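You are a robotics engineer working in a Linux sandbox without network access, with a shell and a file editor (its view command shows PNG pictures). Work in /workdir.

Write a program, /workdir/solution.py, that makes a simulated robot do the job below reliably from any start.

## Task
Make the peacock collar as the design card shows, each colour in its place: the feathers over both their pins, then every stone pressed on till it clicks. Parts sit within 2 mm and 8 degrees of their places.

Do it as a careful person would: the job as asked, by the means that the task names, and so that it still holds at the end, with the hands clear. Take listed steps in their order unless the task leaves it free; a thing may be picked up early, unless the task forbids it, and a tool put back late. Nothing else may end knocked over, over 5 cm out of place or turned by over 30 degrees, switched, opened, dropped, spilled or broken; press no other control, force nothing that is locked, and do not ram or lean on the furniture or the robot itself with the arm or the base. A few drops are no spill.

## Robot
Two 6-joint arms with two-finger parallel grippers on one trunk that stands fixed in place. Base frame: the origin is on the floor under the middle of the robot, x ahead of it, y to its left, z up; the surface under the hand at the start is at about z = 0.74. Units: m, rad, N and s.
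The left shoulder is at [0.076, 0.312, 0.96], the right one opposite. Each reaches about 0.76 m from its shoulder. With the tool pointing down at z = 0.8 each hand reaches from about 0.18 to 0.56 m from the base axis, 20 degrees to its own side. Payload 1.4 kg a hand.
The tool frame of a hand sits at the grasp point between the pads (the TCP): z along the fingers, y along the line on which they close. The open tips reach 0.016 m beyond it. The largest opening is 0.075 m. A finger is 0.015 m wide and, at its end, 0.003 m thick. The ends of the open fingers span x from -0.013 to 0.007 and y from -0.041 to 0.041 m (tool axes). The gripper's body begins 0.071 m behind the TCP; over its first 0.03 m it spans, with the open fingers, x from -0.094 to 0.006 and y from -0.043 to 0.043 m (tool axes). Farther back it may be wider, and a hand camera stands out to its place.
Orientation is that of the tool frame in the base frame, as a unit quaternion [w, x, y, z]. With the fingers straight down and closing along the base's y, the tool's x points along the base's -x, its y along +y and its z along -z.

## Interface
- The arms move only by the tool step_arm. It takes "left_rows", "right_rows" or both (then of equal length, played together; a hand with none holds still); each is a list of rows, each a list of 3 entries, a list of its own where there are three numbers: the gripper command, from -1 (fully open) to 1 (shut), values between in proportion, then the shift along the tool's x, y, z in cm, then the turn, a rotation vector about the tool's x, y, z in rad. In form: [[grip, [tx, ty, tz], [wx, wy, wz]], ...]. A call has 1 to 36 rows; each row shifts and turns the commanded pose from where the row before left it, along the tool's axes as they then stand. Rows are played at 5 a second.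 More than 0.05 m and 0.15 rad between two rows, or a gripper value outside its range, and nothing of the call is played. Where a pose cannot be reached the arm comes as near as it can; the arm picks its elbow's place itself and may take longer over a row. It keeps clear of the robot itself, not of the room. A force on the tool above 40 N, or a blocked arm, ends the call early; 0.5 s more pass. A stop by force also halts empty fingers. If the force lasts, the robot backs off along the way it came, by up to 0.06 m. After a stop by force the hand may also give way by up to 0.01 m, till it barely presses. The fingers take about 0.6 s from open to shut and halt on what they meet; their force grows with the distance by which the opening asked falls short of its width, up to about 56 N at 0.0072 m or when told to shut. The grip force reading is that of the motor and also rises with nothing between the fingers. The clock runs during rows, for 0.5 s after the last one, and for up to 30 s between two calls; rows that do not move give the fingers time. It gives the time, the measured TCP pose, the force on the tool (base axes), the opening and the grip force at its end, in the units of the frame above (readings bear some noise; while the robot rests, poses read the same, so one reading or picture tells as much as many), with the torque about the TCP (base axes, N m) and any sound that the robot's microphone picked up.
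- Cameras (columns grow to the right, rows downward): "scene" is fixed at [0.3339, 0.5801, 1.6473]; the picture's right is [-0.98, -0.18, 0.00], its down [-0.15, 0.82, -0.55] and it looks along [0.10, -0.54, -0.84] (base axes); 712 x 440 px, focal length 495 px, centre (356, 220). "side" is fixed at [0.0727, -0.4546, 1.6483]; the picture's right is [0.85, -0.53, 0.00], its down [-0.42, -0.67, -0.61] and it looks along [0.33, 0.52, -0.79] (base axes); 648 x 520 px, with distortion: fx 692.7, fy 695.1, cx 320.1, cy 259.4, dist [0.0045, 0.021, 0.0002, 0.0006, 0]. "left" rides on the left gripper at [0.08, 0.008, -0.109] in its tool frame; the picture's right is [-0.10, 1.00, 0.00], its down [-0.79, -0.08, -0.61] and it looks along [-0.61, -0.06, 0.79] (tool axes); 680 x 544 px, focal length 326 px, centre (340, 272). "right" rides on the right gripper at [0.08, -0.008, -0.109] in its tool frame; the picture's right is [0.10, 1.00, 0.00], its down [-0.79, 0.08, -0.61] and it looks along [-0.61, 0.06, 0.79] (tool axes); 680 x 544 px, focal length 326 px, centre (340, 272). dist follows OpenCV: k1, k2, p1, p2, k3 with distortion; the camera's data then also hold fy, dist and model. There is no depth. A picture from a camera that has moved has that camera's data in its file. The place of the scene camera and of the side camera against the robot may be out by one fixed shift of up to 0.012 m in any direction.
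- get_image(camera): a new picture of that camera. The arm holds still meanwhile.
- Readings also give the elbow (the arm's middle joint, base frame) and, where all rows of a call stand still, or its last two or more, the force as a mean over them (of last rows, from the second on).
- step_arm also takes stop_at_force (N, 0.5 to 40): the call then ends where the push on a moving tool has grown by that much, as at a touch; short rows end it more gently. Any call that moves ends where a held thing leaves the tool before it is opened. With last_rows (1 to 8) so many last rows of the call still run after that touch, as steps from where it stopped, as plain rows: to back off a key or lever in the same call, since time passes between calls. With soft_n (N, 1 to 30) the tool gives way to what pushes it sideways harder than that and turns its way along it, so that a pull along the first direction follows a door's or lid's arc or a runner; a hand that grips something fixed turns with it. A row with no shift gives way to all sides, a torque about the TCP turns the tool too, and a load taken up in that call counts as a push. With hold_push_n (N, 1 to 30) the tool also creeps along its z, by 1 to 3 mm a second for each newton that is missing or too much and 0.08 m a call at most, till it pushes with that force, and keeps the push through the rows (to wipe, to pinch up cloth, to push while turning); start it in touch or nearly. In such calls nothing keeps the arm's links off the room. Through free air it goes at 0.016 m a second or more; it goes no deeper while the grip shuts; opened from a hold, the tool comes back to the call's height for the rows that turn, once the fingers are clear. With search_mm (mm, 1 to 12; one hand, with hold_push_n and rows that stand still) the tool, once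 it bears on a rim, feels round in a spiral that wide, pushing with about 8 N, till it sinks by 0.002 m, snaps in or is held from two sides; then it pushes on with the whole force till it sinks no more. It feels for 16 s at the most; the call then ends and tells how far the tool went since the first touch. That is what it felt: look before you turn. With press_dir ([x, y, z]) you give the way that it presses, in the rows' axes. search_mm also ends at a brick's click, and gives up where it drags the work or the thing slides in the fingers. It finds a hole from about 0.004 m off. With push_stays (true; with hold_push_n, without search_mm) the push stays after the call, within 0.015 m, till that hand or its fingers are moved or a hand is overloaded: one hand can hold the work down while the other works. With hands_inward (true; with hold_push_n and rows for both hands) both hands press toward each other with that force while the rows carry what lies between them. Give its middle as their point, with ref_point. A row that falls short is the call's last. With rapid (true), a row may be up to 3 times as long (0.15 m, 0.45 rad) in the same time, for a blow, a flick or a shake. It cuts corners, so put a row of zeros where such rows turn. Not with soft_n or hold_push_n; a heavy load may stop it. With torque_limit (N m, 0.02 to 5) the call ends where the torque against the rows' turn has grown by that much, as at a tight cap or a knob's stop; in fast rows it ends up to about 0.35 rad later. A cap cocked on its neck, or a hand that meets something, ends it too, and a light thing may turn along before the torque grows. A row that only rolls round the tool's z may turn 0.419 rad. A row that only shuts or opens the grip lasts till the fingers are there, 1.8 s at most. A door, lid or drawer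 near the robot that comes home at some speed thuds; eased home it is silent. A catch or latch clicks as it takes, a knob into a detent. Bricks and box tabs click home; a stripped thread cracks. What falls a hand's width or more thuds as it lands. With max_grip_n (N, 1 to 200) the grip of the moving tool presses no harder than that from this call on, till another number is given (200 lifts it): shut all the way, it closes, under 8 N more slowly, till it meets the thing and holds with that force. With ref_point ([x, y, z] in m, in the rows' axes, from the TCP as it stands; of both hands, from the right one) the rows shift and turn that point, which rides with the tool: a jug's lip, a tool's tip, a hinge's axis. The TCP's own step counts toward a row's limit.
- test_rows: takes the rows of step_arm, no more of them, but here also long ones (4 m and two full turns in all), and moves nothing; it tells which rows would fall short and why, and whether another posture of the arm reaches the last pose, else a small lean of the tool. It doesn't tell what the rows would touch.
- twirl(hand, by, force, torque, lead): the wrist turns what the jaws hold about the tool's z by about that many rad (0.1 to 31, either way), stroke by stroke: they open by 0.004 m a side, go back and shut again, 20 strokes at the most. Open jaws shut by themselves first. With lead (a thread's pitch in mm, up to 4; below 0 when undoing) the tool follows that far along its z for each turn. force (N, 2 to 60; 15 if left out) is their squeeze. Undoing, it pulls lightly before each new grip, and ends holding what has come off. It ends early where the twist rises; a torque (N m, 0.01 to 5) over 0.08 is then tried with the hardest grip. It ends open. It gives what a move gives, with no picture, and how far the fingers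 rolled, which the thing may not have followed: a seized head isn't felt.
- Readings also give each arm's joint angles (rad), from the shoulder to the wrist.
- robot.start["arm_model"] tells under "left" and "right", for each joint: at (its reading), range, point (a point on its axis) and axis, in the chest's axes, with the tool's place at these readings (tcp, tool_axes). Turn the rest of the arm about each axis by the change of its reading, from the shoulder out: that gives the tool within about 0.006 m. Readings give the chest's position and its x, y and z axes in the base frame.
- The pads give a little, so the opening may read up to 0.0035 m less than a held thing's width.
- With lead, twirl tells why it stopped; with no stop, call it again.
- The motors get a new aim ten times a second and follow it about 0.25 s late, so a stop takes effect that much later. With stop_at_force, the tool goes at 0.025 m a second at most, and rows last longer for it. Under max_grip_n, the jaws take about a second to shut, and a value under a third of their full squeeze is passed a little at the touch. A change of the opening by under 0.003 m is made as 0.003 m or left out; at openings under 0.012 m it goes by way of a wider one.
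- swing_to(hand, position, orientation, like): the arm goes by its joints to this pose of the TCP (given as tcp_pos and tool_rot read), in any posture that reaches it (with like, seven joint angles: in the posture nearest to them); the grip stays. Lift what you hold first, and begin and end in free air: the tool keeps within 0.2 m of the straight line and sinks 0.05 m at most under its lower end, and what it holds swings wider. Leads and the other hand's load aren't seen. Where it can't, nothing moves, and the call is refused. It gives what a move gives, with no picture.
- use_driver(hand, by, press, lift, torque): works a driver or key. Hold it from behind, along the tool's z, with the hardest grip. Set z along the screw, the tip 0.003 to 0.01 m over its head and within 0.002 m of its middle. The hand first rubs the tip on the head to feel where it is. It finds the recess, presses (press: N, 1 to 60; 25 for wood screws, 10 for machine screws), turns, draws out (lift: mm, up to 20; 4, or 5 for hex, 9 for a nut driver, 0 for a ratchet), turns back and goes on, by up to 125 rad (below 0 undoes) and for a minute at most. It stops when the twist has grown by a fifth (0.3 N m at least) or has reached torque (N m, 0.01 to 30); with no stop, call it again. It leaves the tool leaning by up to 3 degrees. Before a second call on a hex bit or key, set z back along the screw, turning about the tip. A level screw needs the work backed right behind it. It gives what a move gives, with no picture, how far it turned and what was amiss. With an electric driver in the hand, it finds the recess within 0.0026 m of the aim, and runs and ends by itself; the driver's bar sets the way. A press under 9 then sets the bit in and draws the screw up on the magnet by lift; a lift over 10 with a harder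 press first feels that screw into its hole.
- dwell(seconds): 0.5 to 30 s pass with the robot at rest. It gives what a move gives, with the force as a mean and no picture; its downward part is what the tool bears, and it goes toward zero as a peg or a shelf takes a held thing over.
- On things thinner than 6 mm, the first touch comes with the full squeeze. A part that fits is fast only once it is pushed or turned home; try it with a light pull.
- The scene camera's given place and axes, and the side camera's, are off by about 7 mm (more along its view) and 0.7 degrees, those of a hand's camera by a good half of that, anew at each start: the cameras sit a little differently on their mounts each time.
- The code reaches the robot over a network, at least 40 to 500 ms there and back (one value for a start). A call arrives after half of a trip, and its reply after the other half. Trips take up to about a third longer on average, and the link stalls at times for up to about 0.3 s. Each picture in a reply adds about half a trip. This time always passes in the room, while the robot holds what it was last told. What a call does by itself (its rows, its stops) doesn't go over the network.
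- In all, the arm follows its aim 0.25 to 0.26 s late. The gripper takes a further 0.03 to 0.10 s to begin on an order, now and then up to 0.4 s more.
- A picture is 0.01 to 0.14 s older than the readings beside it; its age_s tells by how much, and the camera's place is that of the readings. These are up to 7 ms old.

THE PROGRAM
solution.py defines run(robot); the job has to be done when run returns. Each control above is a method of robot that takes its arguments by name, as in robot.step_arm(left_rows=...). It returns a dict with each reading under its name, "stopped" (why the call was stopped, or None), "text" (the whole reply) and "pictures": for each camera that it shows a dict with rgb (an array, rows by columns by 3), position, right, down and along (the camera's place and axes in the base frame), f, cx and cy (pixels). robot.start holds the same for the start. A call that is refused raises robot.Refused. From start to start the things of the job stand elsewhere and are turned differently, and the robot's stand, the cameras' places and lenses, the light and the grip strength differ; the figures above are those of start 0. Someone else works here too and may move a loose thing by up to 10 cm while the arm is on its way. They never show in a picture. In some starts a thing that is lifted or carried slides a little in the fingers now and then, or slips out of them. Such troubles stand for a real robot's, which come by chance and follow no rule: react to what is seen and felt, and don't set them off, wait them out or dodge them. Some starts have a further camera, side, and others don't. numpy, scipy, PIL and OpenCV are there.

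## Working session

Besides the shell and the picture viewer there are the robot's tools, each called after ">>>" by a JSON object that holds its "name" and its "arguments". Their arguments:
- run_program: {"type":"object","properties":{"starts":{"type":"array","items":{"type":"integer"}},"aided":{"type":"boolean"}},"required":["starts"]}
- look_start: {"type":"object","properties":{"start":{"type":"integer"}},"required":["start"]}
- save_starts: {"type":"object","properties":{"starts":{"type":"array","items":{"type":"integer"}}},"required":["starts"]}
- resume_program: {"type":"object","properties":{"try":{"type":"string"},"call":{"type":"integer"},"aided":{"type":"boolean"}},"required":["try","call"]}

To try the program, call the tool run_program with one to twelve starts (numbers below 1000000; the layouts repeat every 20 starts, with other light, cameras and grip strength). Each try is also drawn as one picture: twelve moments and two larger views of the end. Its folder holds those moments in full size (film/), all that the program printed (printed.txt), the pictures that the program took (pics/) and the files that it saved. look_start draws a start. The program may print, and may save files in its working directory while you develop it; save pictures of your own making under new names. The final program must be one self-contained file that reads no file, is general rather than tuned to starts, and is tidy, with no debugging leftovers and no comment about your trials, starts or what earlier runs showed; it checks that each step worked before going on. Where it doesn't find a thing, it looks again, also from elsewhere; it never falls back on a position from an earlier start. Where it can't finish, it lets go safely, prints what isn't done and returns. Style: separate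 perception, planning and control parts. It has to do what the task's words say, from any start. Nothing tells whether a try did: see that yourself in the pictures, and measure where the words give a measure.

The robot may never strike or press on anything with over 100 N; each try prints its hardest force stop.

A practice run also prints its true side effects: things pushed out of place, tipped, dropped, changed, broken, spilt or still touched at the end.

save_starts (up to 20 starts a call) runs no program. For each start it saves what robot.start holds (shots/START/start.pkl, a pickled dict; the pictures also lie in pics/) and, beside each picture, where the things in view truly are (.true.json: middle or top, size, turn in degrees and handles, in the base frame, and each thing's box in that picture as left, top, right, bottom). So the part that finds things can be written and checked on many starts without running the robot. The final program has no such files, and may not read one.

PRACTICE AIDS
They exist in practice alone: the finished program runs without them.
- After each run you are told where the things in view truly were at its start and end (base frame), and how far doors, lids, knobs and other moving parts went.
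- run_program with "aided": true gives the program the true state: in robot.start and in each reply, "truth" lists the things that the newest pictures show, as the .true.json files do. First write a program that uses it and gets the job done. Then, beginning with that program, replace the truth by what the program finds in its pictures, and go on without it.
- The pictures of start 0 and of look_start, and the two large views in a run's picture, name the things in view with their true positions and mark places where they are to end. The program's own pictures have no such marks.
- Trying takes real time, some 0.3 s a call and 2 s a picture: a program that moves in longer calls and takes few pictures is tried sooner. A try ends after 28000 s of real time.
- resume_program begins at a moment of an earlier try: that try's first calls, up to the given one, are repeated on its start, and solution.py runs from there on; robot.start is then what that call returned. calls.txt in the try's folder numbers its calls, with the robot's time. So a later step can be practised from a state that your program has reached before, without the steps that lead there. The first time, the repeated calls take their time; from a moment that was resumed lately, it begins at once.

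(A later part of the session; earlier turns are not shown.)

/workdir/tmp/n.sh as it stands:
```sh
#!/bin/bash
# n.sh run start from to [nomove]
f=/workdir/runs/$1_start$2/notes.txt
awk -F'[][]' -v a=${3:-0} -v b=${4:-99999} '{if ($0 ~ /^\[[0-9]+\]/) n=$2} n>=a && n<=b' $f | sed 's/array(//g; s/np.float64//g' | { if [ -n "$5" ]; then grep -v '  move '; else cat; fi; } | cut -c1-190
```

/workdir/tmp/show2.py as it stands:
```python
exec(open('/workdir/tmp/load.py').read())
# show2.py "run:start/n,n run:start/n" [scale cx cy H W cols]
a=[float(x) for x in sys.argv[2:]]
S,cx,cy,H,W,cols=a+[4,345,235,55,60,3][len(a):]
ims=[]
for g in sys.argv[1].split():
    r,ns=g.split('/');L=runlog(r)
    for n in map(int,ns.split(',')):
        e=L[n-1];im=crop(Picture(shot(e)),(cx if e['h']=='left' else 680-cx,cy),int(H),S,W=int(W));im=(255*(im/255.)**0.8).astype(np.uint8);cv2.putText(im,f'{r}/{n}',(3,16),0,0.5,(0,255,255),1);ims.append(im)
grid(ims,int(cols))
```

```bash
cd /workdir && grep -c "HEARD.*snap" runs/026_start*/notes.txt | tr '\n' ' '; echo; grep "try [2-9]\|INTERR\|> False\|part gone\|Trace\|no collar" runs/026_start*/notes.txt | grep -v start64 | cut -c1-170; tmp/n.sh 026 64 26 70 | grep -v "^left\|^right\|^chest" | cut -c1-170 | head -70
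```

```text
runs/026_start57/notes.txt:11 runs/026_start58/notes.txt:11 runs/026_start59/notes.txt:11 runs/026_start60/notes.txt:11 runs/026_start61/notes.txt:11 runs/026_start62/notes.txt:11 runs/026_start64/notes.txt:0 runs/026_start65/notes.txt:11 runs/026_start66/notes.txt:11 runs/026_start67/notes.txt:11 runs/026_start76/notes.txt:10 runs/026_start87/notes.txt:11 
runs/026_start76/notes.txt:[39]   no collar
runs/026_start76/notes.txt:[47]   no collar
runs/026_start76/notes.txt:[53]   no collar
runs/026_start76/notes.txt:[67]    -> False
runs/026_start76/notes.txt:[67] == left purple feather on ray 1 try 2 from [434.1 342.  754.2]
runs/026_start76/notes.txt:[214] INTERRUPTED stopped in row 6 (right hand): the held thing left the tool; the commanded pose is now the measured one
runs/026_start76/notes.txt:[220]    -> False
runs/026_start76/notes.txt:[401]   no collar
runs/026_start76/notes.txt:[405]   no collar
runs/026_start76/notes.txt:[409]   no collar
runs/026_start76/notes.txt:[411]   no collar
runs/026_start76/notes.txt:[413]   no collar
runs/026_start76/notes.txt:[418]   no collar
runs/026_start76/notes.txt:[422]   no collar
runs/026_start76/notes.txt:[424]   no collar
runs/026_start76/notes.txt:[426]   no collar
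runs/026_start76/notes.txt:[428]   no collar
runs/026_start76/notes.txt:[430]   no collar
runs/026_start87/notes.txt:[190] INTERRUPTED stopped in row 11 (right hand): the held thing left the tool; the commanded pose is now the measured one
runs/026_start87/notes.txt:[196]    -> False
runs/026_start87/notes.txt:[196] == right orange stone on ray 7 try 2 from [299.5 -86.6 744.5]
runs/026_start87/notes.txt:[207]    -> False
runs/026_start87/notes.txt:[207] == right orange stone on ray 7 try 3 from [359.9  81.4 760.1]
[26]   collar 1.0 225 [-1.5  1.5 -4.   0.3  0.4  0. ]
[26]     orange stone 1.0 38 [360.8 224.3 758.9   0.1  -0.   -0. ] 
[26]     green feather 1.0 92 [450.2 128.1 754.9   0.    0.1   0.9] 
[26]     green feather 1.0 92 [449.7 179.  754.7  -0.1   0.1   1. ] 
[26]     green stone 1.0 38 [363.5 179.7 752.2   0.    0.   -0. ] 
[26]     teal stone 1.0 38 [336.6 274.5 754.4  -0.    0.   -0. ] 
[26]     teal feather 1.0 92 [448.6 284.1 754.2  -0.1  -0.1   0.8] 
[26]     blue stone 1.0 38 [308.3 129.6 756.5   0.    0.   -0. ] 
[26]     blue stone 1.0 38 [363.7 129.8 754.    0.    0.1  -0. ] 
[26]     purple feather 1.0 92 [448.7 233.  755.1   0.    0.    1.2] 
[27]   move left dq [ 5.3  6.6 -7.6  3.3  1.9  3.1] dx [ 0.6 -1.5  0.4] lag [ 3.  14.5  5.5 -8.4 10.7  7.1] F 1.6
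[28]   collar 0.99 393 [ 1.3  0.2  0.2  0.  -0.1  0. ]
[28]     orange stone 1.0 38 [305.5 223.9 759.    0.1  -0.1  -0.1] 
[28]     orange stone 1.0 59 [361.  225.  756.8   0.3  -0.1  -0.1] 
[28]     green feather 1.0 92 [450.6 128.3 754.6   0.    0.    0.6] 
[28]     green feather 1.0 92 [449.8 179.2 754.8   0.   -0.    1. ] 
[28]     green stone 1.0 59 [365.3 180.  750.8  -0.1   0.   -0.1] 
[28]     teal stone 1.0 59 [337.7 275.2 752.9  -0.2   0.1  -0.1] 
[28]     blue stone 1.0 59 [308.2 129.7 755.4   0.1   0.1  -0.1] 
[28]     blue stone 1.0 59 [364.  130.  754.1   0.1   0.1  -0.1] 
[28]     purple feather 1.0 92 [448.8 233.1 755.2   0.   -0.    1. ] 
[28] == left purple feather on ray 1 try 1 from [448.8 233.1 755.2]
[29]   move left dq [-0.8 -4.   0.   2.7  5.5 -3.3] dx [0.2 1.4 1.5] lag [ 2.4 13.7  6.5 -8.8 10.4  6.7] F 0.5
[30]     green feather 1.0 92 [449.2 128.8 752.8   0.    0.1   1. ] 
[30]     green feather 1.0 92 [448.4 179.9 753.3   0.    0.1   0.9] 
[30]     teal feather 1.0 92 [447.  284.7 753.9   0.2   0.2   0.9] 
[30]     blue stone 1.0 24 [362.5 129.1 750.9  -1.6   1.3   0. ] 
[30]     purple feather 1.0 92 [447.6 233.9 753.7   0.1   0.1   0.9] 
[31]   move left dq [-2.  -3.8  0.9 -0.8 -2.7 -1.3] dx [0.6 0.3 1.2] lag [ 2.5 14.1  6.5 -9.1  9.7  7.1] F 0.6
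[32]   before grip 1.0 92 [-0.5  0.7  0.8] [ 1.2 -0.4  0.5 -0.1 -0.2  0.1] F 0.6
[34]   width 0.0257 57.0 [ 0.5  0.  -0.8  0.   0.   0. ] pitch 0.1 elbow 1.628
[36] STOP stopped in row 3 (left hand): the held thing left the tool; the commanded pose is now the measured one time_s: 67.6
stopped in row 3 (left hand): the held thing left the tool; the commanded pose is now the measured one
[38] INTERRUPTED stopped in row 3 (left hand): the held thing left the tool; the commanded pose is now the measured one
[43]   move left dq [-4.5  3.1 -5.   2.6 -6.3 -1.2] dx [0.8 0.6 0. ] lag [ 2.7 14.6  6.3 -9.  10.1  7.2] F 0.9
[44]   no collar
[44]     green feather 1.0 92 [449.4 129.3 753.3   0.    0.2   0.9] 
[44]     green feather 1.0 92 [448.8 180.2 753.5   0.    0.1   0.9] 
[44]     teal feather 1.0 92 [447.2 285.  754.3   0.1   0.1   0.9] 
[44]     purple feather 1.0 92 [453.5 249.7 751.  -17.4   1.9  12.4] ASTRAY
[44]    -> False
[44] == left purple feather on ray 1 try 2 from [453.5 249.7 751. ]
[45]   move left dq [-0.9  2.5 -7.   5.2 -1.6 -1.1] dx [0.9 0.  0.6] lag [ 3.3 14.2  7.  -9.4 10.9  7.4] F 0.8
[46]     green feather 1.0 92 [450.  128.4 753.2  -0.1   0.    1. ] 
[46]     green feather 1.0 92 [449.1 179.6 753.6   0.    0.1   0.9] 
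[46]     purple feather 1.0 92 [453.9 249.1 750.8 -17.5   1.8  12.4] ASTRAY
[47]   move left dq [ -1.3 -15.1  -5.9  20.    0.1   4. ] dx [0.4 0.3 6.9] lag [  3.4  13.9   7.8 -10.   11.1   7.5] F 4.7
[48]   before grip 1.0 92 [0.9 0.1 7.4] [-0.5  0.3 -0.5  0.2  0.1 -0.1] F 4.7
[49]   move left dq [ -2.4 -13.6 -11.2  24.9   0.5   0.6] dx [1.  0.9 7.5] lag [  3.4  13.9   7.8 -10.   11.1   7.5] F 5.1
[50]   before grip 1.0 92 [1.  0.  7.5] [-0.3  1.  -0.4  0.4  0.  -0.2] F 5.1
[51]    -> False
[51] == left purple feather on ray 1 try 3 from [453.4 249.9 750.2]
[52]   move left dq [-0.8 -2.5  5.  -2.7  0.8  1.9] dx [-0.7  0.4 -0.1] lag [  3.4  13.9   7.8 -10.   11.1   7.5] F 1.3
[53]     green feather 1.0 92 [449.2 128.3 753.2   0.1   0.2   0.9] 
[53]     green feather 1.0 92 [448.6 179.2 753.2  -0.1   0.1   0.9] 
[53]     purple feather 1.0 92 [453.2 249.7 750.7 -16.7   2.   12.2] ASTRAY
[54]   move left dq [ -1.3 -19.3   1.9  16.7   0.7   1.2] dx [-1.   0.7  6.9] lag [ 3.5 14.2  7.2 -9.7 11.   7.3] F 5.0
[55]   before grip 1.0 92 [-0.9  0.4  7.6] [ 0.1  0.7 -0.5  0.1 -0.2 -0.1] F 5.0
[56]   move left dq [ -0.2 -16.4  -6.4  19.1  -1.    1.2] dx [ 0.9 -0.2  7.5] lag [ 3.5 14.2  7.2 -9.7 11.   7.3] F 5.8
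[57]   before grip 1.0 92 [ 0.8 -0.5  7.5] [ 0.1  0.8 -0.5  0.2  0.  -0.7] F 5.8
[58]    -> False
[58] == left purple feather on ray 1 try 4 from [453.1 250.3 749.9]
[59]   move left dq [ 0.7  0.5 -3.5  3.5  2.4  4.2] dx [ 0.4 -0.1  0.5] lag [ 3.5 14.2  7.2 -9.7 11.   7.3] F 0.7
[60]     green feather 1.0 92 [450.  128.7 753.1  -0.   -0.1   1.1] 
[60]     green feather 1.0 92 [449.1 179.9 753.6   0.    0.1   0.9] 
[60]     purple feather 1.0 92 [453.5 252.1 750.7 -15.5   2.   10.6] ASTRAY
[61]   move left dq [ -2.5 -12.7  -7.6  21.7  -1.7  -1.5] dx [0.1 0.8 6.4] lag [  3.4  14.2   7.7 -10.1  10.7   6.8] F 4.7
[62]   before grip 1.0 92 [ 1.  -0.   7.5] [-0.7  1.  -0.9  0.1  0.1 -0.5] F 4.7
[63]   move left dq [  0.4 -14.2  -9.9  22.8   1.6  -1.2] dx [1.  0.1 7.4] lag [  3.4  14.2   7.7 -10.1  10.7   6.8] F 5.7
[64]   before grip 1.0 92 [ 0.7 -2.7  7.8] [-0.1  4.6 -4.1 15.4 -3.  -3.2] F 5.7
```

```bash
cd /workdir && tmp/n.sh 026 76 205 222 x | grep -v "^left\|^right\|^chest" | cut -c1-150; tmp/n.sh 026 76 30 67 x | cut -c1-150 | head -40;  python3 tmp/show2.py "026:64/44,46,48 026:76/215,220 026:87/196" 0.8 340 272 272 340 3
```

```text
[206]     orange stone 1.0 59 [ 258.9 -313.3  758.3   -0.6   -0.8   -0. ] 
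[206]     teal stone 1.0 27 [ 314.1 -217.4  753.5   -0.1   -0.1   -0. ] 
[206]     blue stone 1.0 59 [ 314.  -262.8  755.2   -0.1    0.1   -0. ] 
[206]     blue stone 0.98 58 [ 257.4 -219.5  755.6    0.2    0.1   -0. ] 
[206]     orange stone 0.97 57 [ 314.  -312.3  756.9   -0.2   -0.6   -0. ] 
[208]   before grip 0.98 58 [-1.1 -0.6 -0.1] [ 0.6  0.9 -0.1  0.6 -0.3 -0. ] F 0.7
[210]   width 0.0148 57.0 [1.1 0.  0.2 0.  0.  0. ] pitch 0.1 elbow 2.485
[212] STOP stopped in row 6 (right hand): the held thing left the tool; the commanded pose is now the measured one time_s: 321.2
head pan, tilt: [-0.019, 1.138]
stopped in row 6 (right hand): the held thing left the tool; the commanded pose is now the measured one
[214] INTERRUPTED stopped in row 6 (right hand): the held thing left the tool; the commanded pose is now the measured one
[220]   collar 1.0 392 [-0.3  0.7  0.4  0.1  0.1 -0. ]
[220]     teal stone 1.0 59 [ 314.8 -218.   754.5    0.2    0.2   -0.1] 
[220]     blue stone 1.0 59 [ 315.4 -262.3  755.7   -0.2    0.    -0.1] 
[220]    -> False
[220] == right orange stone on ray 7 try 1 from [ 260.4 -314.4  755.6]
[222]     orange stone 1.0 59 [ 313.6 -314.2  755.9   -0.    -0.8    0. ] 
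[222]     teal stone 1.0 59 [ 312.4 -218.8  753.1   -0.3   -0.1    0. ] 
[222]     blue stone 0.97 33 [ 312.3 -264.7  755.2   -0.1   -0.2    0. ] 
[222]     orange stone 0.95 56 [ 258.3 -315.7  757.     0.1   -0.5    0. ] 
[30]     green feather 1.0 92 [433.6 236.5 753.1   0.1   0.1   0.6] 
[30]     green feather 1.0 83 [433.3 287.5 753.3   0.1   0.1   0.5] 
[30]     green stone 1.0 16 [346.5 289.4 754.    0.1  -0.   -0. ] 
[30]     teal feather 1.0 92 [432.6 392.5 754.1   0.1   0.2   0.4] 
[30]     purple feather 1.0 92 [432.8 341.6 754.    0.1   0.2   0.4] 
[30]     blue stone 0.97 30 [346.8 238.8 752.8  -0.4   0.7  -0. ] 
[32]   before grip 1.0 92 [-1.5 -0.4  0.2] [ 1.3  0.4  0.2 -0.  -0.3  0.1] F 0.8
[34]   width 0.0256 57.3 [ 1.5  0.  -0.2  0.   0.   0. ] pitch 0.1 elbow 1.74
[37]   held (1.0, 92, [ 0.1,  0.1,  0.1, -0.1, -0. ,  0.4])) (1.0, 92, [ 0.1,  0.1,  0.1, -0.1, -0. ,  0.4]))
[37]   collar 0.96 80 [ 1.  -0.5  0.4 -0.1  0.1  0. ]
[39]   held (0.98, 90, [ 0. , -0. ,  0. , -0.2, -0.2,  0. ])) (0.98, 90, [ 0. , -0. ,  0. , -0.2, -0.2,  0. ]))
[39]   no collar
[41]   held (1.0, 92, [-0. ,  0. ,  0. ,  0.1,  0. , -0. ])) (1.0, 92, [-0. ,  0. ,  0.1,  0.1,  0. , -0. ]))
[41]   collar 0.95 79 [-0.1  0.1  0.3 -0.   0.1  0.8]
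[43]   held (1.0, 92, [ 0.,  0.,  0., -0., -0.,  0.])) (1.0, 92, [ 0.,  0.,  0., -0., -0.,  0.]))
[43]   collar 0.95 77 [-0.8  0.2 -0.5 -0.3 -0.   0.3]
[43]   PART-SLOT [ 0.6  2.  11.1  0.2  0.2 -0.3] lead [0. 0.]
[45]   held (1.0, 92, [ 0. , -0. ,  0. , -0. , -0.1, -0. ])) (1.0, 92, [ 0. , -0. ,  0.1, -0. , -0.1, -0. ]))
[45]   collar 0.95 71 [ 0.1  0.4 -0.7 -0.3 -0.1  0.3]
[45]   PART-SLOT [-0.1  2.  11.1  0.1  0.2 -0.4] lead [-0.3 -1. ]
[47]   held (0.98, 90, [-0. ,  0. ,  0.1,  0. , -0.2,  0. ])) (0.98, 90, [-0. ,  0. ,  0.1,  0. , -0.2,  0. ]))
[47]   no collar
[49]   held (1.0, 92, [-0. ,  0. ,  0. ,  0.1,  0. , -0. ])) (1.0, 92, [-0. ,  0. ,  0. ,  0.1,  0. , -0. ]))
[49]   collar 0.95 80 [-1.6  0.  -0.8 -0.   0.   0.7]
[51]   held (1.0, 92, [-0. , -0. ,  0.1, -0.1, -0. ,  0. ])) (1.0, 92, [-0. , -0. ,  0.1, -0.1, -0. ,  0. ]))
[51]   collar 0.95 73 [ 0.6  0.3  0.1 -0.3 -0.1  0.5]
[51]   PART-SLOT [ 0.2  1.8 10.9  0.   0.2 -0.3] lead [0. 0.]
[53]   held (1.0, 92, [ 0. , -0. ,  0. , -0.1, -0.3,  0. ])) (1.0, 92, [ 0. , -0. ,  0. , -0.1, -0.3,  0. ]))
[53]   no collar
[55]   held (1.0, 92, [ 0. , -0. , -0. ,  0.1, -0. , -0. ])) (1.0, 92, [ 0.1, -0. , -0.1,  0.1, -0.1, -0. ]))
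[55]   collar 0.96 71 [ 1.1 -0.4  0.5 -0.3 -0.2  0.7]
[57]   held (1.0, 92, [ 0. ,  0. , -0. ,  0.1, -0. , -0. ])) (1.0, 92, [ 0. ,  0. , -0. ,  0.1, -0. , -0. ]))
[57]   collar 0.96 66 [ 0.8 -0.1  0.4 -0.4 -0.2  0.4]
[57]   PART-SLOT [ 0.5  0.6 10.   0.1  0.5 -0.5] lead [0. 0.]
[59]   held (1.0, 92, [-0. ,  0. ,  0. , -0. ,  0.1, -0. ])) (1.0, 92, [-0. ,  0. ,  0.1, -0. ,  0.1, -0. ]))
[59]   collar 0.96 78 [ 0.2  0.3 -0.3 -0.2 -0.1  0.4]
[59]   PART-SLOT [ 1.4  1.9 10.9  0.2  0.3 -0.2] lead [-0.2 -0.3]
[61]   held (1.0, 92, [-0. , -0. ,  0.1, -0.1, -0. ,  0. ])) (1.0, 92, [-0.1, -0. ,  0.1, -0.1, -0. ,  0. ]))
[61]   collar 0.95 63 [ 0.5 -0.1 -0.1 -0.3 -0.2  0.4]
[61]   PART-SLOT [-0.6  0.6  9.9 -0.1  0.1 -0.1] lead [-0.7 -0.9]
```

View /workdir/tmp/a.png

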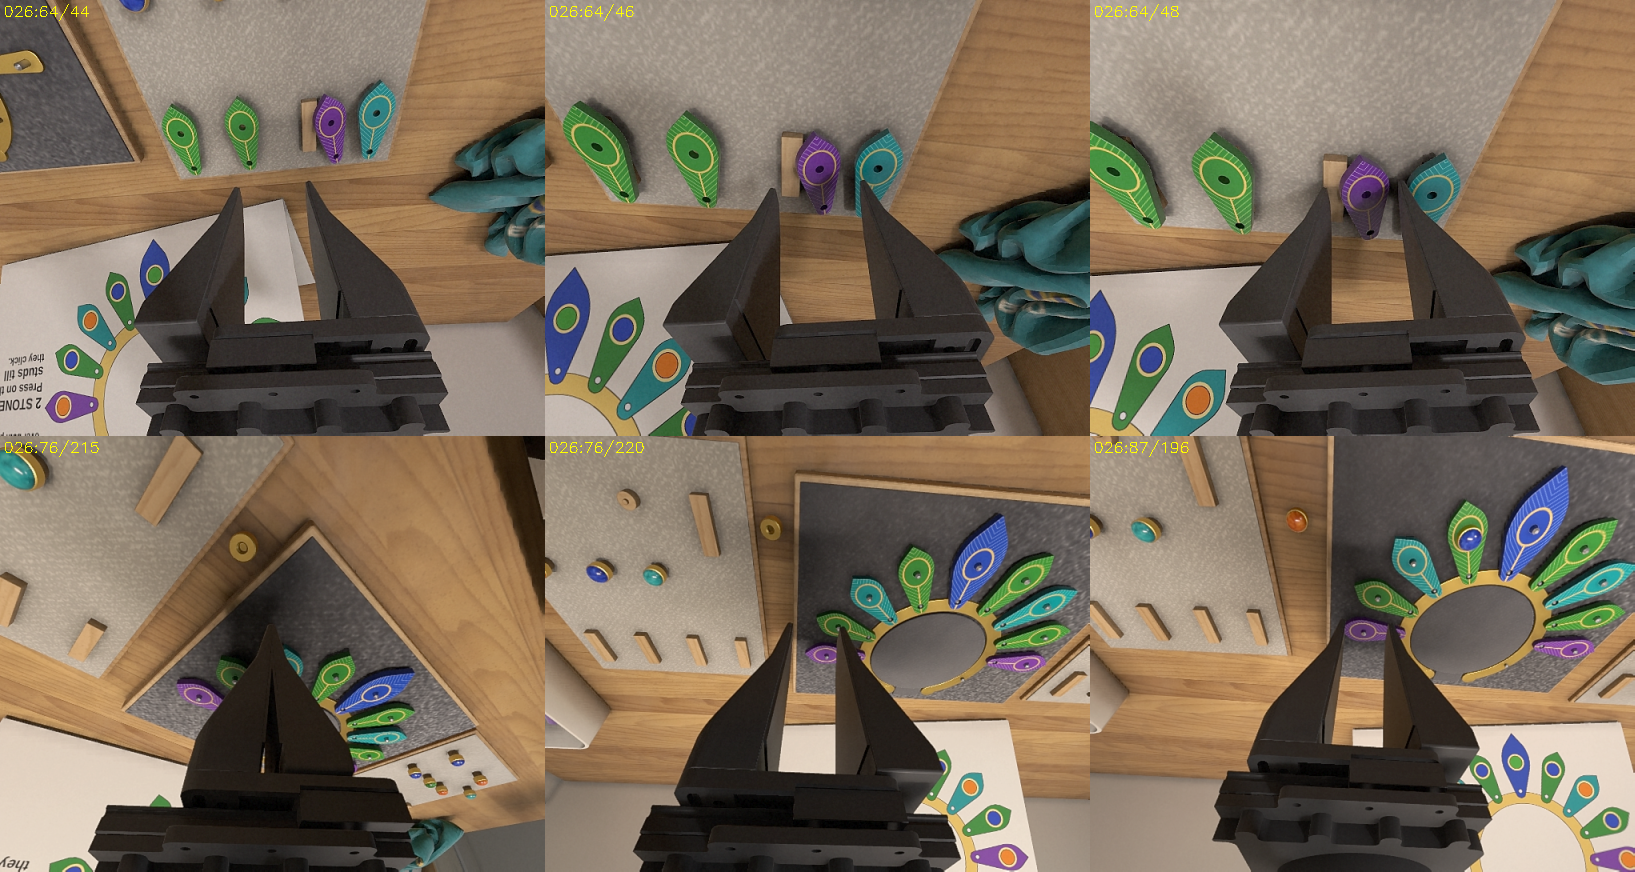

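>>> {"name": "run_program", "arguments": {"starts": [1001,2342,5003,7714,10225,33336,48127,90008,123459,250010,500011,777772]}}

```text
start 1001: the program ran to its end; ended at 604 s after 369 calls; force stops 0; side effects: none; picture: runs/027_start1001/film.png
truly, at the start (base frame, m): large feather drop middle [0.386, -0.218, 0.758], turned -178.0 degrees; feather drop middle [0.52, 0.237, 0.758], turned -180.0 degrees; feather drop middle [0.532, -0.311, 0.758], turned -178.0 degrees; feather drop middle [0.52, 0.342, 0.758], turned -180.0 degrees; feather drop middle [0.529, -0.206, 0.758], turned -178.0 degrees; feather drop middle [0.52, 0.186, 0.758], turned -180.0 degrees; feather drop middle [0.534, -0.362, 0.758], turned -178.0 degrees; feather drop middle [0.52, 0.291, 0.758], turned -180.0 degrees; feather drop middle [0.531, -0.257, 0.758], turned -178.0 degrees; snap stone middle [0.423, 0.239, 0.76], turned 90.0 degrees; snap stone middle [0.368, 0.189, 0.76], turned 90.0 degrees; snap stone middle [0.436, -0.312, 0.76], turned 92.0 degrees; snap stone middle [0.368, 0.284, 0.76], turned 90.0 degrees; snap stone middle [0.382, -0.363, 0.76], turned 92.0 degrees; snap stone middle [0.423, 0.189, 0.76], turned 90.0 degrees; snap stone middle [0.38, -0.268, 0.76], turned 92.0 degrees
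truly, at the end (base frame, m): large feather drop middle [0.395, -0.016, 0.762], turned -180.0 degrees; feather drop middle [0.462, 0.076, 0.762], turned 112.0 degrees; feather drop middle [0.41, -0.056, 0.762], turned -155.0 degrees; feather drop middle [0.431, 0.054, 0.762], turned 135.0 degrees; feather drop middle [0.432, -0.087, 0.762], turned -134.0 degrees; feather drop middle [0.41, 0.024, 0.762], turned 157.0 degrees; feather drop middle [0.464, -0.107, 0.762], turned -111.0 degrees; feather drop middle [0.498, 0.083, 0.762], turned 90.0 degrees; feather drop middle [0.501, -0.114, 0.762], turned -89.0 degrees; snap stone middle [0.392, -0.017, 0.771], turned 56.0 degrees; snap stone middle [0.4, 0.027, 0.771], turned 72.0 degrees; snap stone middle [0.46, -0.116, 0.771], turned 119.0 degrees; snap stone middle [0.424, 0.061, 0.771], turned 60.0 degrees; snap stone middle [0.425, -0.094, 0.771], turned 133.0 degrees; snap stone middle [0.458, 0.084, 0.771], turned 79.0 degrees; snap stone middle [0.401, -0.06, 0.771], turned 121.0 degrees
The collar is finished.

start 2342: the program ran to its end; ended at 571 s after 384 calls; force stops 0; side effects: none; picture: runs/027_start2342/film.png
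truly, at the start (base frame, m): large feather drop middle [0.398, -0.227, 0.758], turned -179.0 degrees; feather drop middle [0.556, 0.262, 0.758], turned -177.0 degrees; feather drop middle [0.543, -0.321, 0.758], turned -179.0 degrees; feather drop middle [0.55, 0.367, 0.758], turned -177.0 degrees; feather drop middle [0.541, -0.216, 0.758], turned -179.0 degrees; feather drop middle [0.558, 0.211, 0.758], turned -177.0 degrees; feather drop middle [0.544, -0.372, 0.758], turned -179.0 degrees; feather drop middle [0.553, 0.316, 0.758], turned -177.0 degrees; feather drop middle [0.542, -0.267, 0.758], turned -179.0 degrees; snap stone middle [0.459, 0.259, 0.76], turned 93.0 degrees; snap stone middle [0.407, 0.206, 0.76], turned 93.0 degrees; snap stone middle [0.447, -0.321, 0.76], turned 91.0 degrees; snap stone middle [0.402, 0.301, 0.76], turned 93.0 degrees; snap stone middle [0.393, -0.372, 0.76], turned 91.0 degrees; snap stone middle [0.462, 0.209, 0.76], turned 93.0 degrees; snap stone middle [0.391, -0.277, 0.76], turned 91.0 degrees
truly, at the end (base frame, m): large feather drop middle [0.392, -0.016, 0.762], turned -180.0 degrees; feather drop middle [0.459, 0.076, 0.762], turned 112.0 degrees; feather drop middle [0.408, -0.056, 0.762], turned -155.0 degrees; feather drop middle [0.428, 0.055, 0.762], turned 134.0 degrees; feather drop middle [0.43, -0.086, 0.762], turned -134.0 degrees; feather drop middle [0.407, 0.024, 0.762], turned 156.0 degrees; feather drop middle [0.461, -0.106, 0.762], turned -111.0 degrees; feather drop middle [0.496, 0.084, 0.762], turned 91.0 degrees; feather drop middle [0.498, -0.113, 0.762], turned -90.0 degrees; snap stone middle [0.389, -0.016, 0.771], turned 54.0 degrees; snap stone middle [0.398, 0.028, 0.771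], turned 69.0 degrees; snap stone middle [0.458, -0.115, 0.771], turned 123.0 degrees; snap stone middle [0.421, 0.062, 0.771], turned 58.0 degrees; snap stone middle [0.423, -0.093, 0.771], turned 138.0 degrees; snap stone middle [0.456, 0.085, 0.771], turned 78.0 degrees; snap stone middle [0.399, -0.06, 0.771], turned 125.0 degrees
The collar is finished.

start 5003: the program ran to its end; ended at 508 s after 353 calls; force stops 0; side effects: none; picture: runs/027_start5003/film.png
truly, at the start (base frame, m): large feather drop middle [0.283, -0.187, 0.758], turned -176.0 degrees; feather drop middle [0.44, 0.276, 0.758], turned 178.0 degrees; feather drop middle [0.433, -0.274, 0.758], turned -176.0 degrees; feather drop middle [0.443, 0.381, 0.758], turned 178.0 degrees; feather drop middle [0.426, -0.17, 0.758], turned -176.0 degrees; feather drop middle [0.439, 0.225, 0.758], turned 178.0 degrees; feather drop middle [0.436, -0.325, 0.758], turned -176.0 degrees; feather drop middle [0.442, 0.33, 0.758], turned 178.0 degrees; feather drop middle [0.429, -0.221, 0.758], turned -176.0 degrees; snap stone middle [0.344, 0.28, 0.76], turned 88.0 degrees; snap stone middle [0.288, 0.232, 0.76], turned 88.0 degrees; snap stone middle [0.337, -0.279, 0.76], turned 94.0 degrees; snap stone middle [0.29, 0.327, 0.76], turned 88.0 degrees; snap stone middle [0.285, -0.332, 0.76], turned 94.0 degrees; snap stone middle [0.343, 0.23, 0.76], turned 88.0 degrees; snap stone middle [0.279, -0.238, 0.76], turned 94.0 degrees
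truly, at the end (base frame, m): large feather drop middle [0.294, 0.033, 0.762], turned -179.0 degrees; feather drop middle [0.36, 0.126, 0.762], turned 114.0 degrees; feather drop middle [0.31, -0.007, 0.762], turned -154.0 degrees; feather drop middle [0.329, 0.105, 0.762], turned 135.0 degrees; feather drop middle [0.332, -0.037, 0.762], turned -132.0 degrees; feather drop middle [0.308, 0.073, 0.762], turned 158.0 degrees; feather drop middle [0.364, -0.057, 0.762], turned -110.0 degrees; feather drop middle [0.397, 0.133, 0.762], turned 91.0 degrees; feather drop middle [0.401, -0.064, 0.762], turned -89.0 degrees; snap stone middle [0.291, 0.033, 0.771], turned 42.0 degrees; snap stone middle [0.3, 0.077, 0.771], turned 62.0 degrees; snap stone middle [0.361, -0.066, 0.771], turned 128.0 degrees; snap stone middle [0.322, 0.111, 0.771], turned 45.0 degrees; snap stone middle [0.326, -0.044, 0.771], turned 146.0 degrees; snap stone middle [0.357, 0.134, 0.771], turned 73.0 degrees; snap stone middle [0.301, -0.011, 0.771], turned 130.0 degrees
The collar is finished.

start 7714: the program ran to its end; ended at 546 s after 358 calls; force stops 0; side effects: none; picture: runs/027_start7714/film.png
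truly, at the start (base frame, m): large feather drop middle [0.363, -0.235, 0.758], turned 176.0 degrees; feather drop middle [0.493, 0.255, 0.758], turned -175.0 degrees; feather drop middle [0.5, -0.341, 0.758], turned 176.0 degrees; feather drop middle [0.484, 0.36, 0.758], turned -175.0 degrees; feather drop middle [0.507, -0.236, 0.758], turned 176.0 degrees; feather drop middle [0.497, 0.205, 0.758], turned -175.0 degrees; feather drop middle [0.497, -0.392, 0.758], turned 176.0 degrees; feather drop middle [0.488, 0.309, 0.758], turned -175.0 degrees; feather drop middle [0.504, -0.287, 0.758], turned 176.0 degrees; snap stone middle [0.397, 0.249, 0.76], turned 95.0 degrees; snap stone middle [0.346, 0.195, 0.76], turned 95.0 degrees; snap stone middle [0.404, -0.333, 0.76], turned 86.0 degrees; snap stone middle [0.338, 0.289, 0.76], turned 95.0 degrees; snap stone middle [0.346, -0.379, 0.76], turned 86.0 degrees; snap stone middle [0.401, 0.199, 0.76], turned 95.0 degrees; snap stone middle [0.352, -0.285, 0.76], turned 86.0 degrees
truly, at the end (base frame, m): large feather drop middle [0.343, -0.015, 0.762], turned -180.0 degrees; feather drop middle [0.411, 0.077, 0.762], turned 112.0 degrees; feather drop middle [0.358, -0.055, 0.762], turned -157.0 degrees; feather drop middle [0.38, 0.056, 0.762], turned 135.0 degrees; feather drop middle [0.38, -0.086, 0.762], turned -135.0 degrees; feather drop middle [0.358, 0.025, 0.762], turned 156.0 degrees; feather drop middle [0.412, -0.106, 0.762], turned -111.0 degrees; feather drop middle [0.448, 0.084, 0.762], turned 89.0 degrees; feather drop middle [0.449, -0.113, 0.762], turned -89.0 degrees; snap stone middle [0.341, -0.015, 0.771], turned 55.0 degrees; snap stone middle [0.35, 0.029, 0.771], turned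 72.0 degrees; snap stone middle [0.408, -0.115, 0.771], turned 122.0 degrees; snap stone middle [0.373, 0.063, 0.771], turned 59.0 degrees; snap stone middle [0.374, -0.092, 0.771], turned 137.0 degrees; snap stone middle [0.408, 0.085, 0.771], turned 80.0 degrees; snap stone middle [0.35, -0.059, 0.771], turned 125.0 degrees
The collar is finished.

start 10225: the program ran to its end; ended at 531 s after 365 calls; force stops 0; side effects: none; picture: runs/027_start10225/film.png
truly, at the start (base frame, m): large feather drop middle [0.31, -0.273, 0.758], turned -179.0 degrees; feather drop middle [0.463, 0.184, 0.758], turned 177.0 degrees; feather drop middle [0.455, -0.367, 0.758], turned -179.0 degrees; feather drop middle [0.469, 0.289, 0.758], turned 177.0 degrees; feather drop middle [0.453, -0.262, 0.758], turned -179.0 degrees; feather drop middle [0.461, 0.133, 0.758], turned 177.0 degrees; feather drop middle [0.456, -0.418, 0.758], turned -179.0 degrees; feather drop middle [0.466, 0.238, 0.758], turned 177.0 degrees; feather drop middle [0.454, -0.313, 0.758], turned -179.0 degrees; snap stone middle [0.367, 0.191, 0.76], turned 87.0 degrees; snap stone middle [0.31, 0.144, 0.76], turned 87.0 degrees; snap stone middle [0.359, -0.367, 0.76], turned 91.0 degrees; snap stone middle [0.315, 0.239, 0.76], turned 87.0 degrees; snap stone middle [0.305, -0.418, 0.76], turned 91.0 degrees; snap stone middle [0.365, 0.141, 0.76], turned 87.0 degrees; snap stone middle [0.303, -0.323, 0.76], turned 91.0 degrees
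truly, at the end (base frame, m): large feather drop middle [0.295, -0.069, 0.762], turned -179.0 degrees; feather drop middle [0.36, 0.024, 0.762], turned 113.0 degrees; feather drop middle [0.311, -0.108, 0.762], turned -154.0 degrees; feather drop middle [0.33, 0.003, 0.762], turned 136.0 degrees; feather drop middle [0.333, -0.139, 0.762], turned -132.0 degrees; feather drop middle [0.309, -0.028, 0.762], turned 158.0 degrees; feather drop middle [0.365, -0.158, 0.762], turned -110.0 degrees; feather drop middle [0.397, 0.032, 0.762], turned 91.0 degrees; feather drop middle [0.403, -0.164, 0.762], turned -88.0 degrees; snap stone middle [0.292, -0.069, 0.771], turned 48.0 degrees; snap stone middle [0.3, -0.025, 0.771], turned 65.0 degrees; snap stone middle [0.362, -0.167, 0.771], turned 131.0 degrees; snap stone middle [0.323, 0.01, 0.771], turned 53.0 degrees; snap stone middle [0.327, -0.146, 0.771], turned 151.0 degrees; snap stone middle [0.357, 0.033, 0.771], turned 74.0 degrees; snap stone middle [0.302, -0.112, 0.771], turned 139.0 degrees
The collar is finished.

start 33336: the program ran to its end; ended at 502 s after 356 calls; force stops 0; side effects: none; picture: runs/027_start33336/film.png
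truly, at the start (base frame, m): large feather drop middle [0.274, -0.176, 0.758], turned -179.0 degrees; feather drop middle [0.44, 0.287, 0.758], turned -180.0 degrees; feather drop middle [0.419, -0.271, 0.758], turned -179.0 degrees; feather drop middle [0.44, 0.392, 0.758], turned -180.0 degrees; feather drop middle [0.418, -0.166, 0.758], turned -179.0 degrees; feather drop middle [0.441, 0.236, 0.758], turned -180.0 degrees; feather drop middle [0.419, -0.322, 0.758], turned -179.0 degrees; feather drop middle [0.44, 0.341, 0.758], turned -180.0 degrees; feather drop middle [0.418, -0.217, 0.758], turned -179.0 degrees; snap stone middle [0.344, 0.289, 0.76], turned 90.0 degrees; snap stone middle [0.289, 0.239, 0.76], turned 90.0 degrees; snap stone middle [0.322, -0.27, 0.76], turned 91.0 degrees; snap stone middle [0.289, 0.334, 0.76], turned 90.0 degrees; snap stone middle [0.268, -0.321, 0.76], turned 91.0 degrees; snap stone middle [0.344, 0.239, 0.76], turned 90.0 degrees; snap stone middle [0.267, -0.226, 0.76], turned 91.0 degrees
truly, at the end (base frame, m): large feather drop middle [0.295, 0.036, 0.762], turned 179.0 degrees; feather drop middle [0.365, 0.127, 0.762], turned 111.0 degrees; feather drop middle [0.31, -0.004, 0.762], turned -157.0 degrees; feather drop middle [0.333, 0.107, 0.762], turned 133.0 degrees; feather drop middle [0.331, -0.035, 0.762], turned -134.0 degrees; feather drop middle [0.311, 0.076, 0.762], turned 155.0 degrees; feather drop middle [0.362, -0.056, 0.762], turned -114.0 degrees; feather drop middle [0.401, 0.133, 0.762], turned 89.0 degrees; feather drop middle [0.399, -0.064, 0.762], turned -91.0 degrees; snap stone middle [0.292, 0.036, 0.771], turned 44.0 degrees; snap stone middle [0.302, 0.08, 0.771], turned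 63.0 degrees; snap stone middle [0.358, -0.065, 0.771], turned 123.0 degrees; snap stone middle [0.326, 0.114, 0.771], turned 47.0 degrees; snap stone middle [0.324, -0.042, 0.771], turned 142.0 degrees; snap stone middle [0.361, 0.135, 0.771], turned 74.0 degrees; snap stone middle [0.301, -0.008, 0.771], turned 121.0 degrees
The collar is finished.

start 48127: the program ran to its end; ended at 575 s after 400 calls; force stops 0; side effects: none; picture: runs/027_start48127/film.png
truly, at the start (base frame, m): large feather drop middle [0.276, -0.145, 0.758], turned -177.0 degrees; feather drop middle [0.463, 0.358, 0.758], turned -177.0 degrees; feather drop middle [0.424, -0.235, 0.758], turned -177.0 degrees; feather drop middle [0.458, 0.463, 0.758], turned -177.0 degrees; feather drop middle [0.419, -0.13, 0.758], turned -177.0 degrees; feather drop middle [0.465, 0.307, 0.758], turned -177.0 degrees; feather drop middle [0.427, -0.286, 0.758], turned -177.0 degrees; feather drop middle [0.46, 0.412, 0.758], turned -177.0 degrees; feather drop middle [0.422, -0.181, 0.758], turned -177.0 degrees; snap stone middle [0.366, 0.355, 0.76], turned 93.0 degrees; snap stone middle [0.313, 0.303, 0.76], turned 93.0 degrees; snap stone middle [0.328, -0.237, 0.76], turned 93.0 degrees; snap stone middle [0.309, 0.398, 0.76], turned 93.0 degrees; snap stone middle [0.275, -0.29, 0.76], turned 93.0 degrees; snap stone middle [0.368, 0.305, 0.76], turned 93.0 degrees; snap stone middle [0.271, -0.195, 0.76], turned 93.0 degrees
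truly, at the end (base frame, m): large feather drop middle [0.294, 0.083, 0.762], turned -179.0 degrees; feather drop middle [0.361, 0.175, 0.762], turned 111.0 degrees; feather drop middle [0.31, 0.043, 0.762], turned -155.0 degrees; feather drop middle [0.33, 0.154, 0.762], turned 134.0 degrees; feather drop middle [0.332, 0.013, 0.762], turned -133.0 degrees; feather drop middle [0.309, 0.123, 0.762], turned 156.0 degrees; feather drop middle [0.363, -0.007, 0.762], turned -111.0 degrees; feather drop middle [0.398, 0.183, 0.762], turned 90.0 degrees; feather drop middle [0.4, -0.014, 0.762], turned -90.0 degrees; snap stone middle [0.291, 0.083, 0.771], turned 41.0 degrees; snap stone middle [0.3, 0.127, 0.771], turned 58.0 degrees; snap stone middle [0.36, -0.016, 0.771], turned 123.0 degrees; snap stone middle [0.324, 0.161, 0.771], turned 45.0 degrees; snap stone middle [0.325, 0.006, 0.771], turned 140.0 degrees; snap stone middle [0.358, 0.184, 0.771], turned 72.0 degrees; snap stone middle [0.301, 0.039, 0.771], turned 118.0 degrees
The collar is finished.

start 90008: the program ran to its end; ended at 572 s after 386 calls; force stops 0; side effects: none; picture: runs/027_start90008/film.png
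truly, at the start (base frame, m): large feather drop middle [0.308, -0.339, 0.758], turned -175.0 degrees; feather drop middle [0.46, 0.143, 0.758], turned 175.0 degrees; feather drop middle [0.459, -0.424, 0.758], turned -175.0 degrees; feather drop middle [0.468, 0.248, 0.758], turned 175.0 degrees; feather drop middle [0.45, -0.319, 0.758], turned -175.0 degrees; feather drop middle [0.456, 0.093, 0.758], turned 175.0 degrees; feather drop middle [0.463, -0.475, 0.758], turned -175.0 degrees; feather drop middle [0.464, 0.197, 0.758], turned 175.0 degrees; feather drop middle [0.455, -0.37, 0.758], turned -175.0 degrees; snap stone middle [0.364, 0.153, 0.76], turned 85.0 degrees; snap stone middle [0.305, 0.108, 0.76], turned 85.0 degrees; snap stone middle [0.363, -0.43, 0.76], turned 95.0 degrees; snap stone middle [0.313, 0.202, 0.76], turned 85.0 degrees; snap stone middle [0.312, -0.484, 0.76], turned 95.0 degrees; snap stone middle [0.36, 0.103, 0.76], turned 85.0 degrees; snap stone middle [0.304, -0.39, 0.76], turned 95.0 degrees
truly, at the end (base frame, m): large feather drop middle [0.295, -0.114, 0.762], turned 179.0 degrees; feather drop middle [0.364, -0.023, 0.762], turned 111.0 degrees; feather drop middle [0.31, -0.154, 0.762], turned -157.0 degrees; feather drop middle [0.332, -0.043, 0.762], turned 133.0 degrees; feather drop middle [0.331, -0.185, 0.762], turned -134.0 degrees; feather drop middle [0.31, -0.074, 0.762], turned 154.0 degrees; feather drop middle [0.362, -0.206, 0.762], turned -112.0 degrees; feather drop middle [0.401, -0.016, 0.762], turned 90.0 degrees; feather drop middle [0.399, -0.214, 0.762], turned -90.0 degrees; snap stone middle [0.292, -0.114, 0.771], turned 49.0 degrees; snap stone middle [0.302, -0.07, 0.771], turned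 66.0 degrees; snap stone middle [0.358, -0.215, 0.771], turned 134.0 degrees; snap stone middle [0.326, -0.036, 0.771], turned 54.0 degrees; snap stone middle [0.324, -0.192, 0.771], turned 155.0 degrees; snap stone middle [0.361, -0.014, 0.771], turned 72.0 degrees; snap stone middle [0.301, -0.158, 0.771], turned 147.0 degrees
The collar is finished.

start 123459: the program ran to its end; ended at 667 s after 383 calls; force stops 0; side effects: none; picture: runs/027_start123459/film.png
truly, at the start (base frame, m): large feather drop middle [0.383, -0.226, 0.758], turned 174.0 degrees; feather drop middle [0.522, 0.24, 0.758], turned -176.0 degrees; feather drop middle [0.517, -0.336, 0.758], turned 174.0 degrees; feather drop middle [0.515, 0.345, 0.758], turned -176.0 degrees; feather drop middle [0.527, -0.232, 0.758], turned 174.0 degrees; feather drop middle [0.526, 0.189, 0.758], turned -176.0 degrees; feather drop middle [0.512, -0.387, 0.758], turned 174.0 degrees; feather drop middle [0.518, 0.294, 0.758], turned -176.0 degrees; feather drop middle [0.522, -0.283, 0.758], turned 174.0 degrees; snap stone middle [0.426, 0.235, 0.76], turned 94.0 degrees; snap stone middle [0.374, 0.182, 0.76], turned 94.0 degrees; snap stone middle [0.421, -0.325, 0.76], turned 84.0 degrees; snap stone middle [0.368, 0.276, 0.76], turned 94.0 degrees; snap stone middle [0.361, -0.369, 0.76], turned 84.0 degrees; snap stone middle [0.429, 0.185, 0.76], turned 94.0 degrees; snap stone middle [0.37, -0.275, 0.76], turned 84.0 degrees
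truly, at the end (base frame, m): large feather drop middle [0.393, -0.017, 0.762], turned -179.0 degrees; feather drop middle [0.458, 0.075, 0.762], turned 113.0 degrees; feather drop middle [0.409, -0.057, 0.762], turned -156.0 degrees; feather drop middle [0.427, 0.054, 0.762], turned 136.0 degrees; feather drop middle [0.431, -0.088, 0.762], turned -133.0 degrees; feather drop middle [0.407, 0.023, 0.762], turned 158.0 degrees; feather drop middle [0.463, -0.108, 0.762], turned -110.0 degrees; feather drop middle [0.495, 0.083, 0.762], turned 92.0 degrees; feather drop middle [0.5, -0.114, 0.762], turned -90.0 degrees; snap stone middle [0.39, -0.018, 0.771], turned 60.0 degrees; snap stone middle [0.398, 0.026, 0.771], turned 77.0 degrees; snap stone middle [0.459, -0.116, 0.771], turned 114.0 degrees; snap stone middle [0.421, 0.061, 0.771], turned 65.0 degrees; snap stone middle [0.424, -0.095, 0.771], turned 128.0 degrees; snap stone middle [0.455, 0.084, 0.771], turned 84.0 degrees; snap stone middle [0.4, -0.061, 0.771], turned 116.0 degrees
The collar is finished.

start 250010: the program ran to its end; ended at 544 s after 350 calls; force stops 0; side effects: none; picture: runs/027_start250010/film.png
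truly, at the start (base frame, m): large feather drop middle [0.316, -0.222, 0.758], turned 175.0 degrees; feather drop middle [0.441, 0.238, 0.758], turned 175.0 degrees; feather drop middle [0.45, -0.332, 0.758], turned 175.0 degrees; feather drop middle [0.451, 0.343, 0.758], turned 175.0 degrees; feather drop middle [0.459, -0.227, 0.758], turned 175.0 degrees; feather drop middle [0.436, 0.187, 0.758], turned 175.0 degrees; feather drop middle [0.445, -0.382, 0.758], turned 175.0 degrees; feather drop middle [0.446, 0.292, 0.758], turned 175.0 degrees; feather drop middle [0.455, -0.278, 0.758], turned 175.0 degrees; snap stone middle [0.345, 0.249, 0.76], turned 85.0 degrees; snap stone middle [0.286, 0.205, 0.76], turned 85.0 degrees; snap stone middle [0.354, -0.321, 0.76], turned 85.0 degrees; snap stone middle [0.295, 0.299, 0.76], turned 85.0 degrees; snap stone middle [0.295, -0.365, 0.76], turned 85.0 degrees; snap stone middle [0.341, 0.2, 0.76], turned 85.0 degrees; snap stone middle [0.303, -0.271, 0.76], turned 85.0 degrees
truly, at the end (base frame, m): large feather drop middle [0.295, -0.016, 0.762], turned -179.0 degrees; feather drop middle [0.362, 0.076, 0.762], turned 112.0 degrees; feather drop middle [0.311, -0.056, 0.762], turned -155.0 degrees; feather drop middle [0.331, 0.055, 0.762], turned 134.0 degrees; feather drop middle [0.333, -0.086, 0.762], turned -133.0 degrees; feather drop middle [0.309, 0.025, 0.762], turned 156.0 degrees; feather drop middle [0.364, -0.106, 0.762], turned -111.0 degrees; feather drop middle [0.399, 0.084, 0.762], turned 90.0 degrees; feather drop middle [0.402, -0.113, 0.762], turned -90.0 degrees; snap stone middle [0.292, -0.016, 0.771], turned 40.0 degrees; snap stone middle [0.301, 0.028, 0.771], turned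 59.0 degrees; snap stone middle [0.361, -0.115, 0.771], turned 119.0 degrees; snap stone middle [0.324, 0.062, 0.771], turned 41.0 degrees; snap stone middle [0.326, -0.093, 0.771], turned 137.0 degrees; snap stone middle [0.359, 0.085, 0.771], turned 68.0 degrees; snap stone middle [0.302, -0.06, 0.771], turned 122.0 degrees
The collar is finished.

start 500011: the program ran to its end; ended at 561 s after 387 calls; force stops 0; side effects: none; picture: runs/027_start500011/film.png
truly, at the start (base frame, m): large feather drop middle [0.376, -0.222, 0.758], turned 177.0 degrees; feather drop middle [0.492, 0.233, 0.758], turned -178.0 degrees; feather drop middle [0.515, -0.326, 0.758], turned 177.0 degrees; feather drop middle [0.489, 0.338, 0.758], turned -178.0 degrees; feather drop middle [0.52, -0.221, 0.758], turned 177.0 degrees; feather drop middle [0.494, 0.182, 0.758], turned -178.0 degrees; feather drop middle [0.513, -0.376, 0.758], turned 177.0 degrees; feather drop middle [0.49, 0.287, 0.758], turned -178.0 degrees; feather drop middle [0.517, -0.272, 0.758], turned 177.0 degrees; snap stone middle [0.396, 0.233, 0.76], turned 92.0 degrees; snap stone middle [0.342, 0.181, 0.76], turned 92.0 degrees; snap stone middle [0.419, -0.319, 0.76], turned 87.0 degrees; snap stone middle [0.339, 0.276, 0.76], turned 92.0 degrees; snap stone middle [0.361, -0.366, 0.76], turned 87.0 degrees; snap stone middle [0.397, 0.183, 0.76], turned 92.0 degrees; snap stone middle [0.366, -0.271, 0.76], turned 87.0 degrees
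truly, at the end (base frame, m): large feather drop middle [0.345, -0.017, 0.762], turned -179.0 degrees; feather drop middle [0.411, 0.075, 0.762], turned 113.0 degrees; feather drop middle [0.36, -0.057, 0.762], turned -155.0 degrees; feather drop middle [0.38, 0.054, 0.762], turned 134.0 degrees; feather drop middle [0.382, -0.088, 0.762], turned -133.0 degrees; feather drop middle [0.359, 0.023, 0.762], turned 156.0 degrees; feather drop middle [0.414, -0.108, 0.762], turned -111.0 degrees; feather drop middle [0.449, 0.083, 0.762], turned 91.0 degrees; feather drop middle [0.451, -0.115, 0.762], turned -89.0 degrees; snap stone middle [0.342, -0.017, 0.771], turned 55.0 degrees; snap stone middle [0.351, 0.027, 0.771], turned 71.0 degrees; snap stone middle [0.41, -0.116, 0.771], turned 120.0 degrees; snap stone middle [0.374, 0.061, 0.771], turned 60.0 degrees; snap stone middle [0.376, -0.094, 0.771], turned 136.0 degrees; snap stone middle [0.408, 0.084, 0.771], turned 79.0 degrees; snap stone middle [0.352, -0.061, 0.771], turned 123.0 degrees
The collar is finished.

start 777772: the program ran to its end; ended at 676 s after 380 calls; force stops 0; side effects: none; picture: runs/027_start777772/film.png
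truly, at the start (base frame, m): large feather drop middle [0.475, -0.266, 0.758], turned 179.0 degrees; feather drop middle [0.569, 0.214, 0.758], turned -178.0 degrees; feather drop middle [0.617, -0.365, 0.758], turned 179.0 degrees; feather drop middle [0.564, 0.318, 0.758], turned -178.0 degrees; feather drop middle [0.618, -0.26, 0.758], turned 179.0 degrees; feather drop middle [0.571, 0.163, 0.758], turned -178.0 degrees; feather drop middle [0.616, -0.416, 0.758], turned 179.0 degrees; feather drop middle [0.566, 0.267, 0.758], turned -178.0 degrees; feather drop middle [0.618, -0.311, 0.758], turned 179.0 degrees; snap stone middle [0.472, 0.212, 0.76], turned 92.0 degrees; snap stone middle [0.419, 0.159, 0.76], turned 92.0 degrees; snap stone middle [0.521, -0.362, 0.76], turned 89.0 degrees; snap stone middle [0.416, 0.254, 0.76], turned 92.0 degrees; snap stone middle [0.465, -0.411, 0.76], turned 89.0 degrees; snap stone middle [0.474, 0.162, 0.76], turned 92.0 degrees; snap stone middle [0.466, -0.316, 0.76], turned 89.0 degrees
truly, at the end (base frame, m): large feather drop middle [0.442, -0.067, 0.762], turned -179.0 degrees; feather drop middle [0.508, 0.026, 0.762], turned 112.0 degrees; feather drop middle [0.458, -0.106, 0.762], turned -154.0 degrees; feather drop middle [0.477, 0.005, 0.762], turned 135.0 degrees; feather drop middle [0.48, -0.137, 0.762], turned -133.0 degrees; feather drop middle [0.457, -0.026, 0.762], turned 157.0 degrees; feather drop middle [0.512, -0.156, 0.762], turned -111.0 degrees; feather drop middle [0.545, 0.034, 0.762], turned 92.0 degrees; feather drop middle [0.55, -0.163, 0.762], turned -88.0 degrees; snap stone middle [0.439, -0.067, 0.771], turned 60.0 degrees; snap stone middle [0.448, -0.023, 0.771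], turned 73.0 degrees; snap stone middle [0.509, -0.165, 0.771], turned 115.0 degrees; snap stone middle [0.471, 0.012, 0.771], turned 64.0 degrees; snap stone middle [0.474, -0.144, 0.771], turned 127.0 degrees; snap stone middle [0.505, 0.035, 0.771], turned 81.0 degrees; snap stone middle [0.45, -0.11, 0.771], turned 119.0 degrees
The collar is finished.
```

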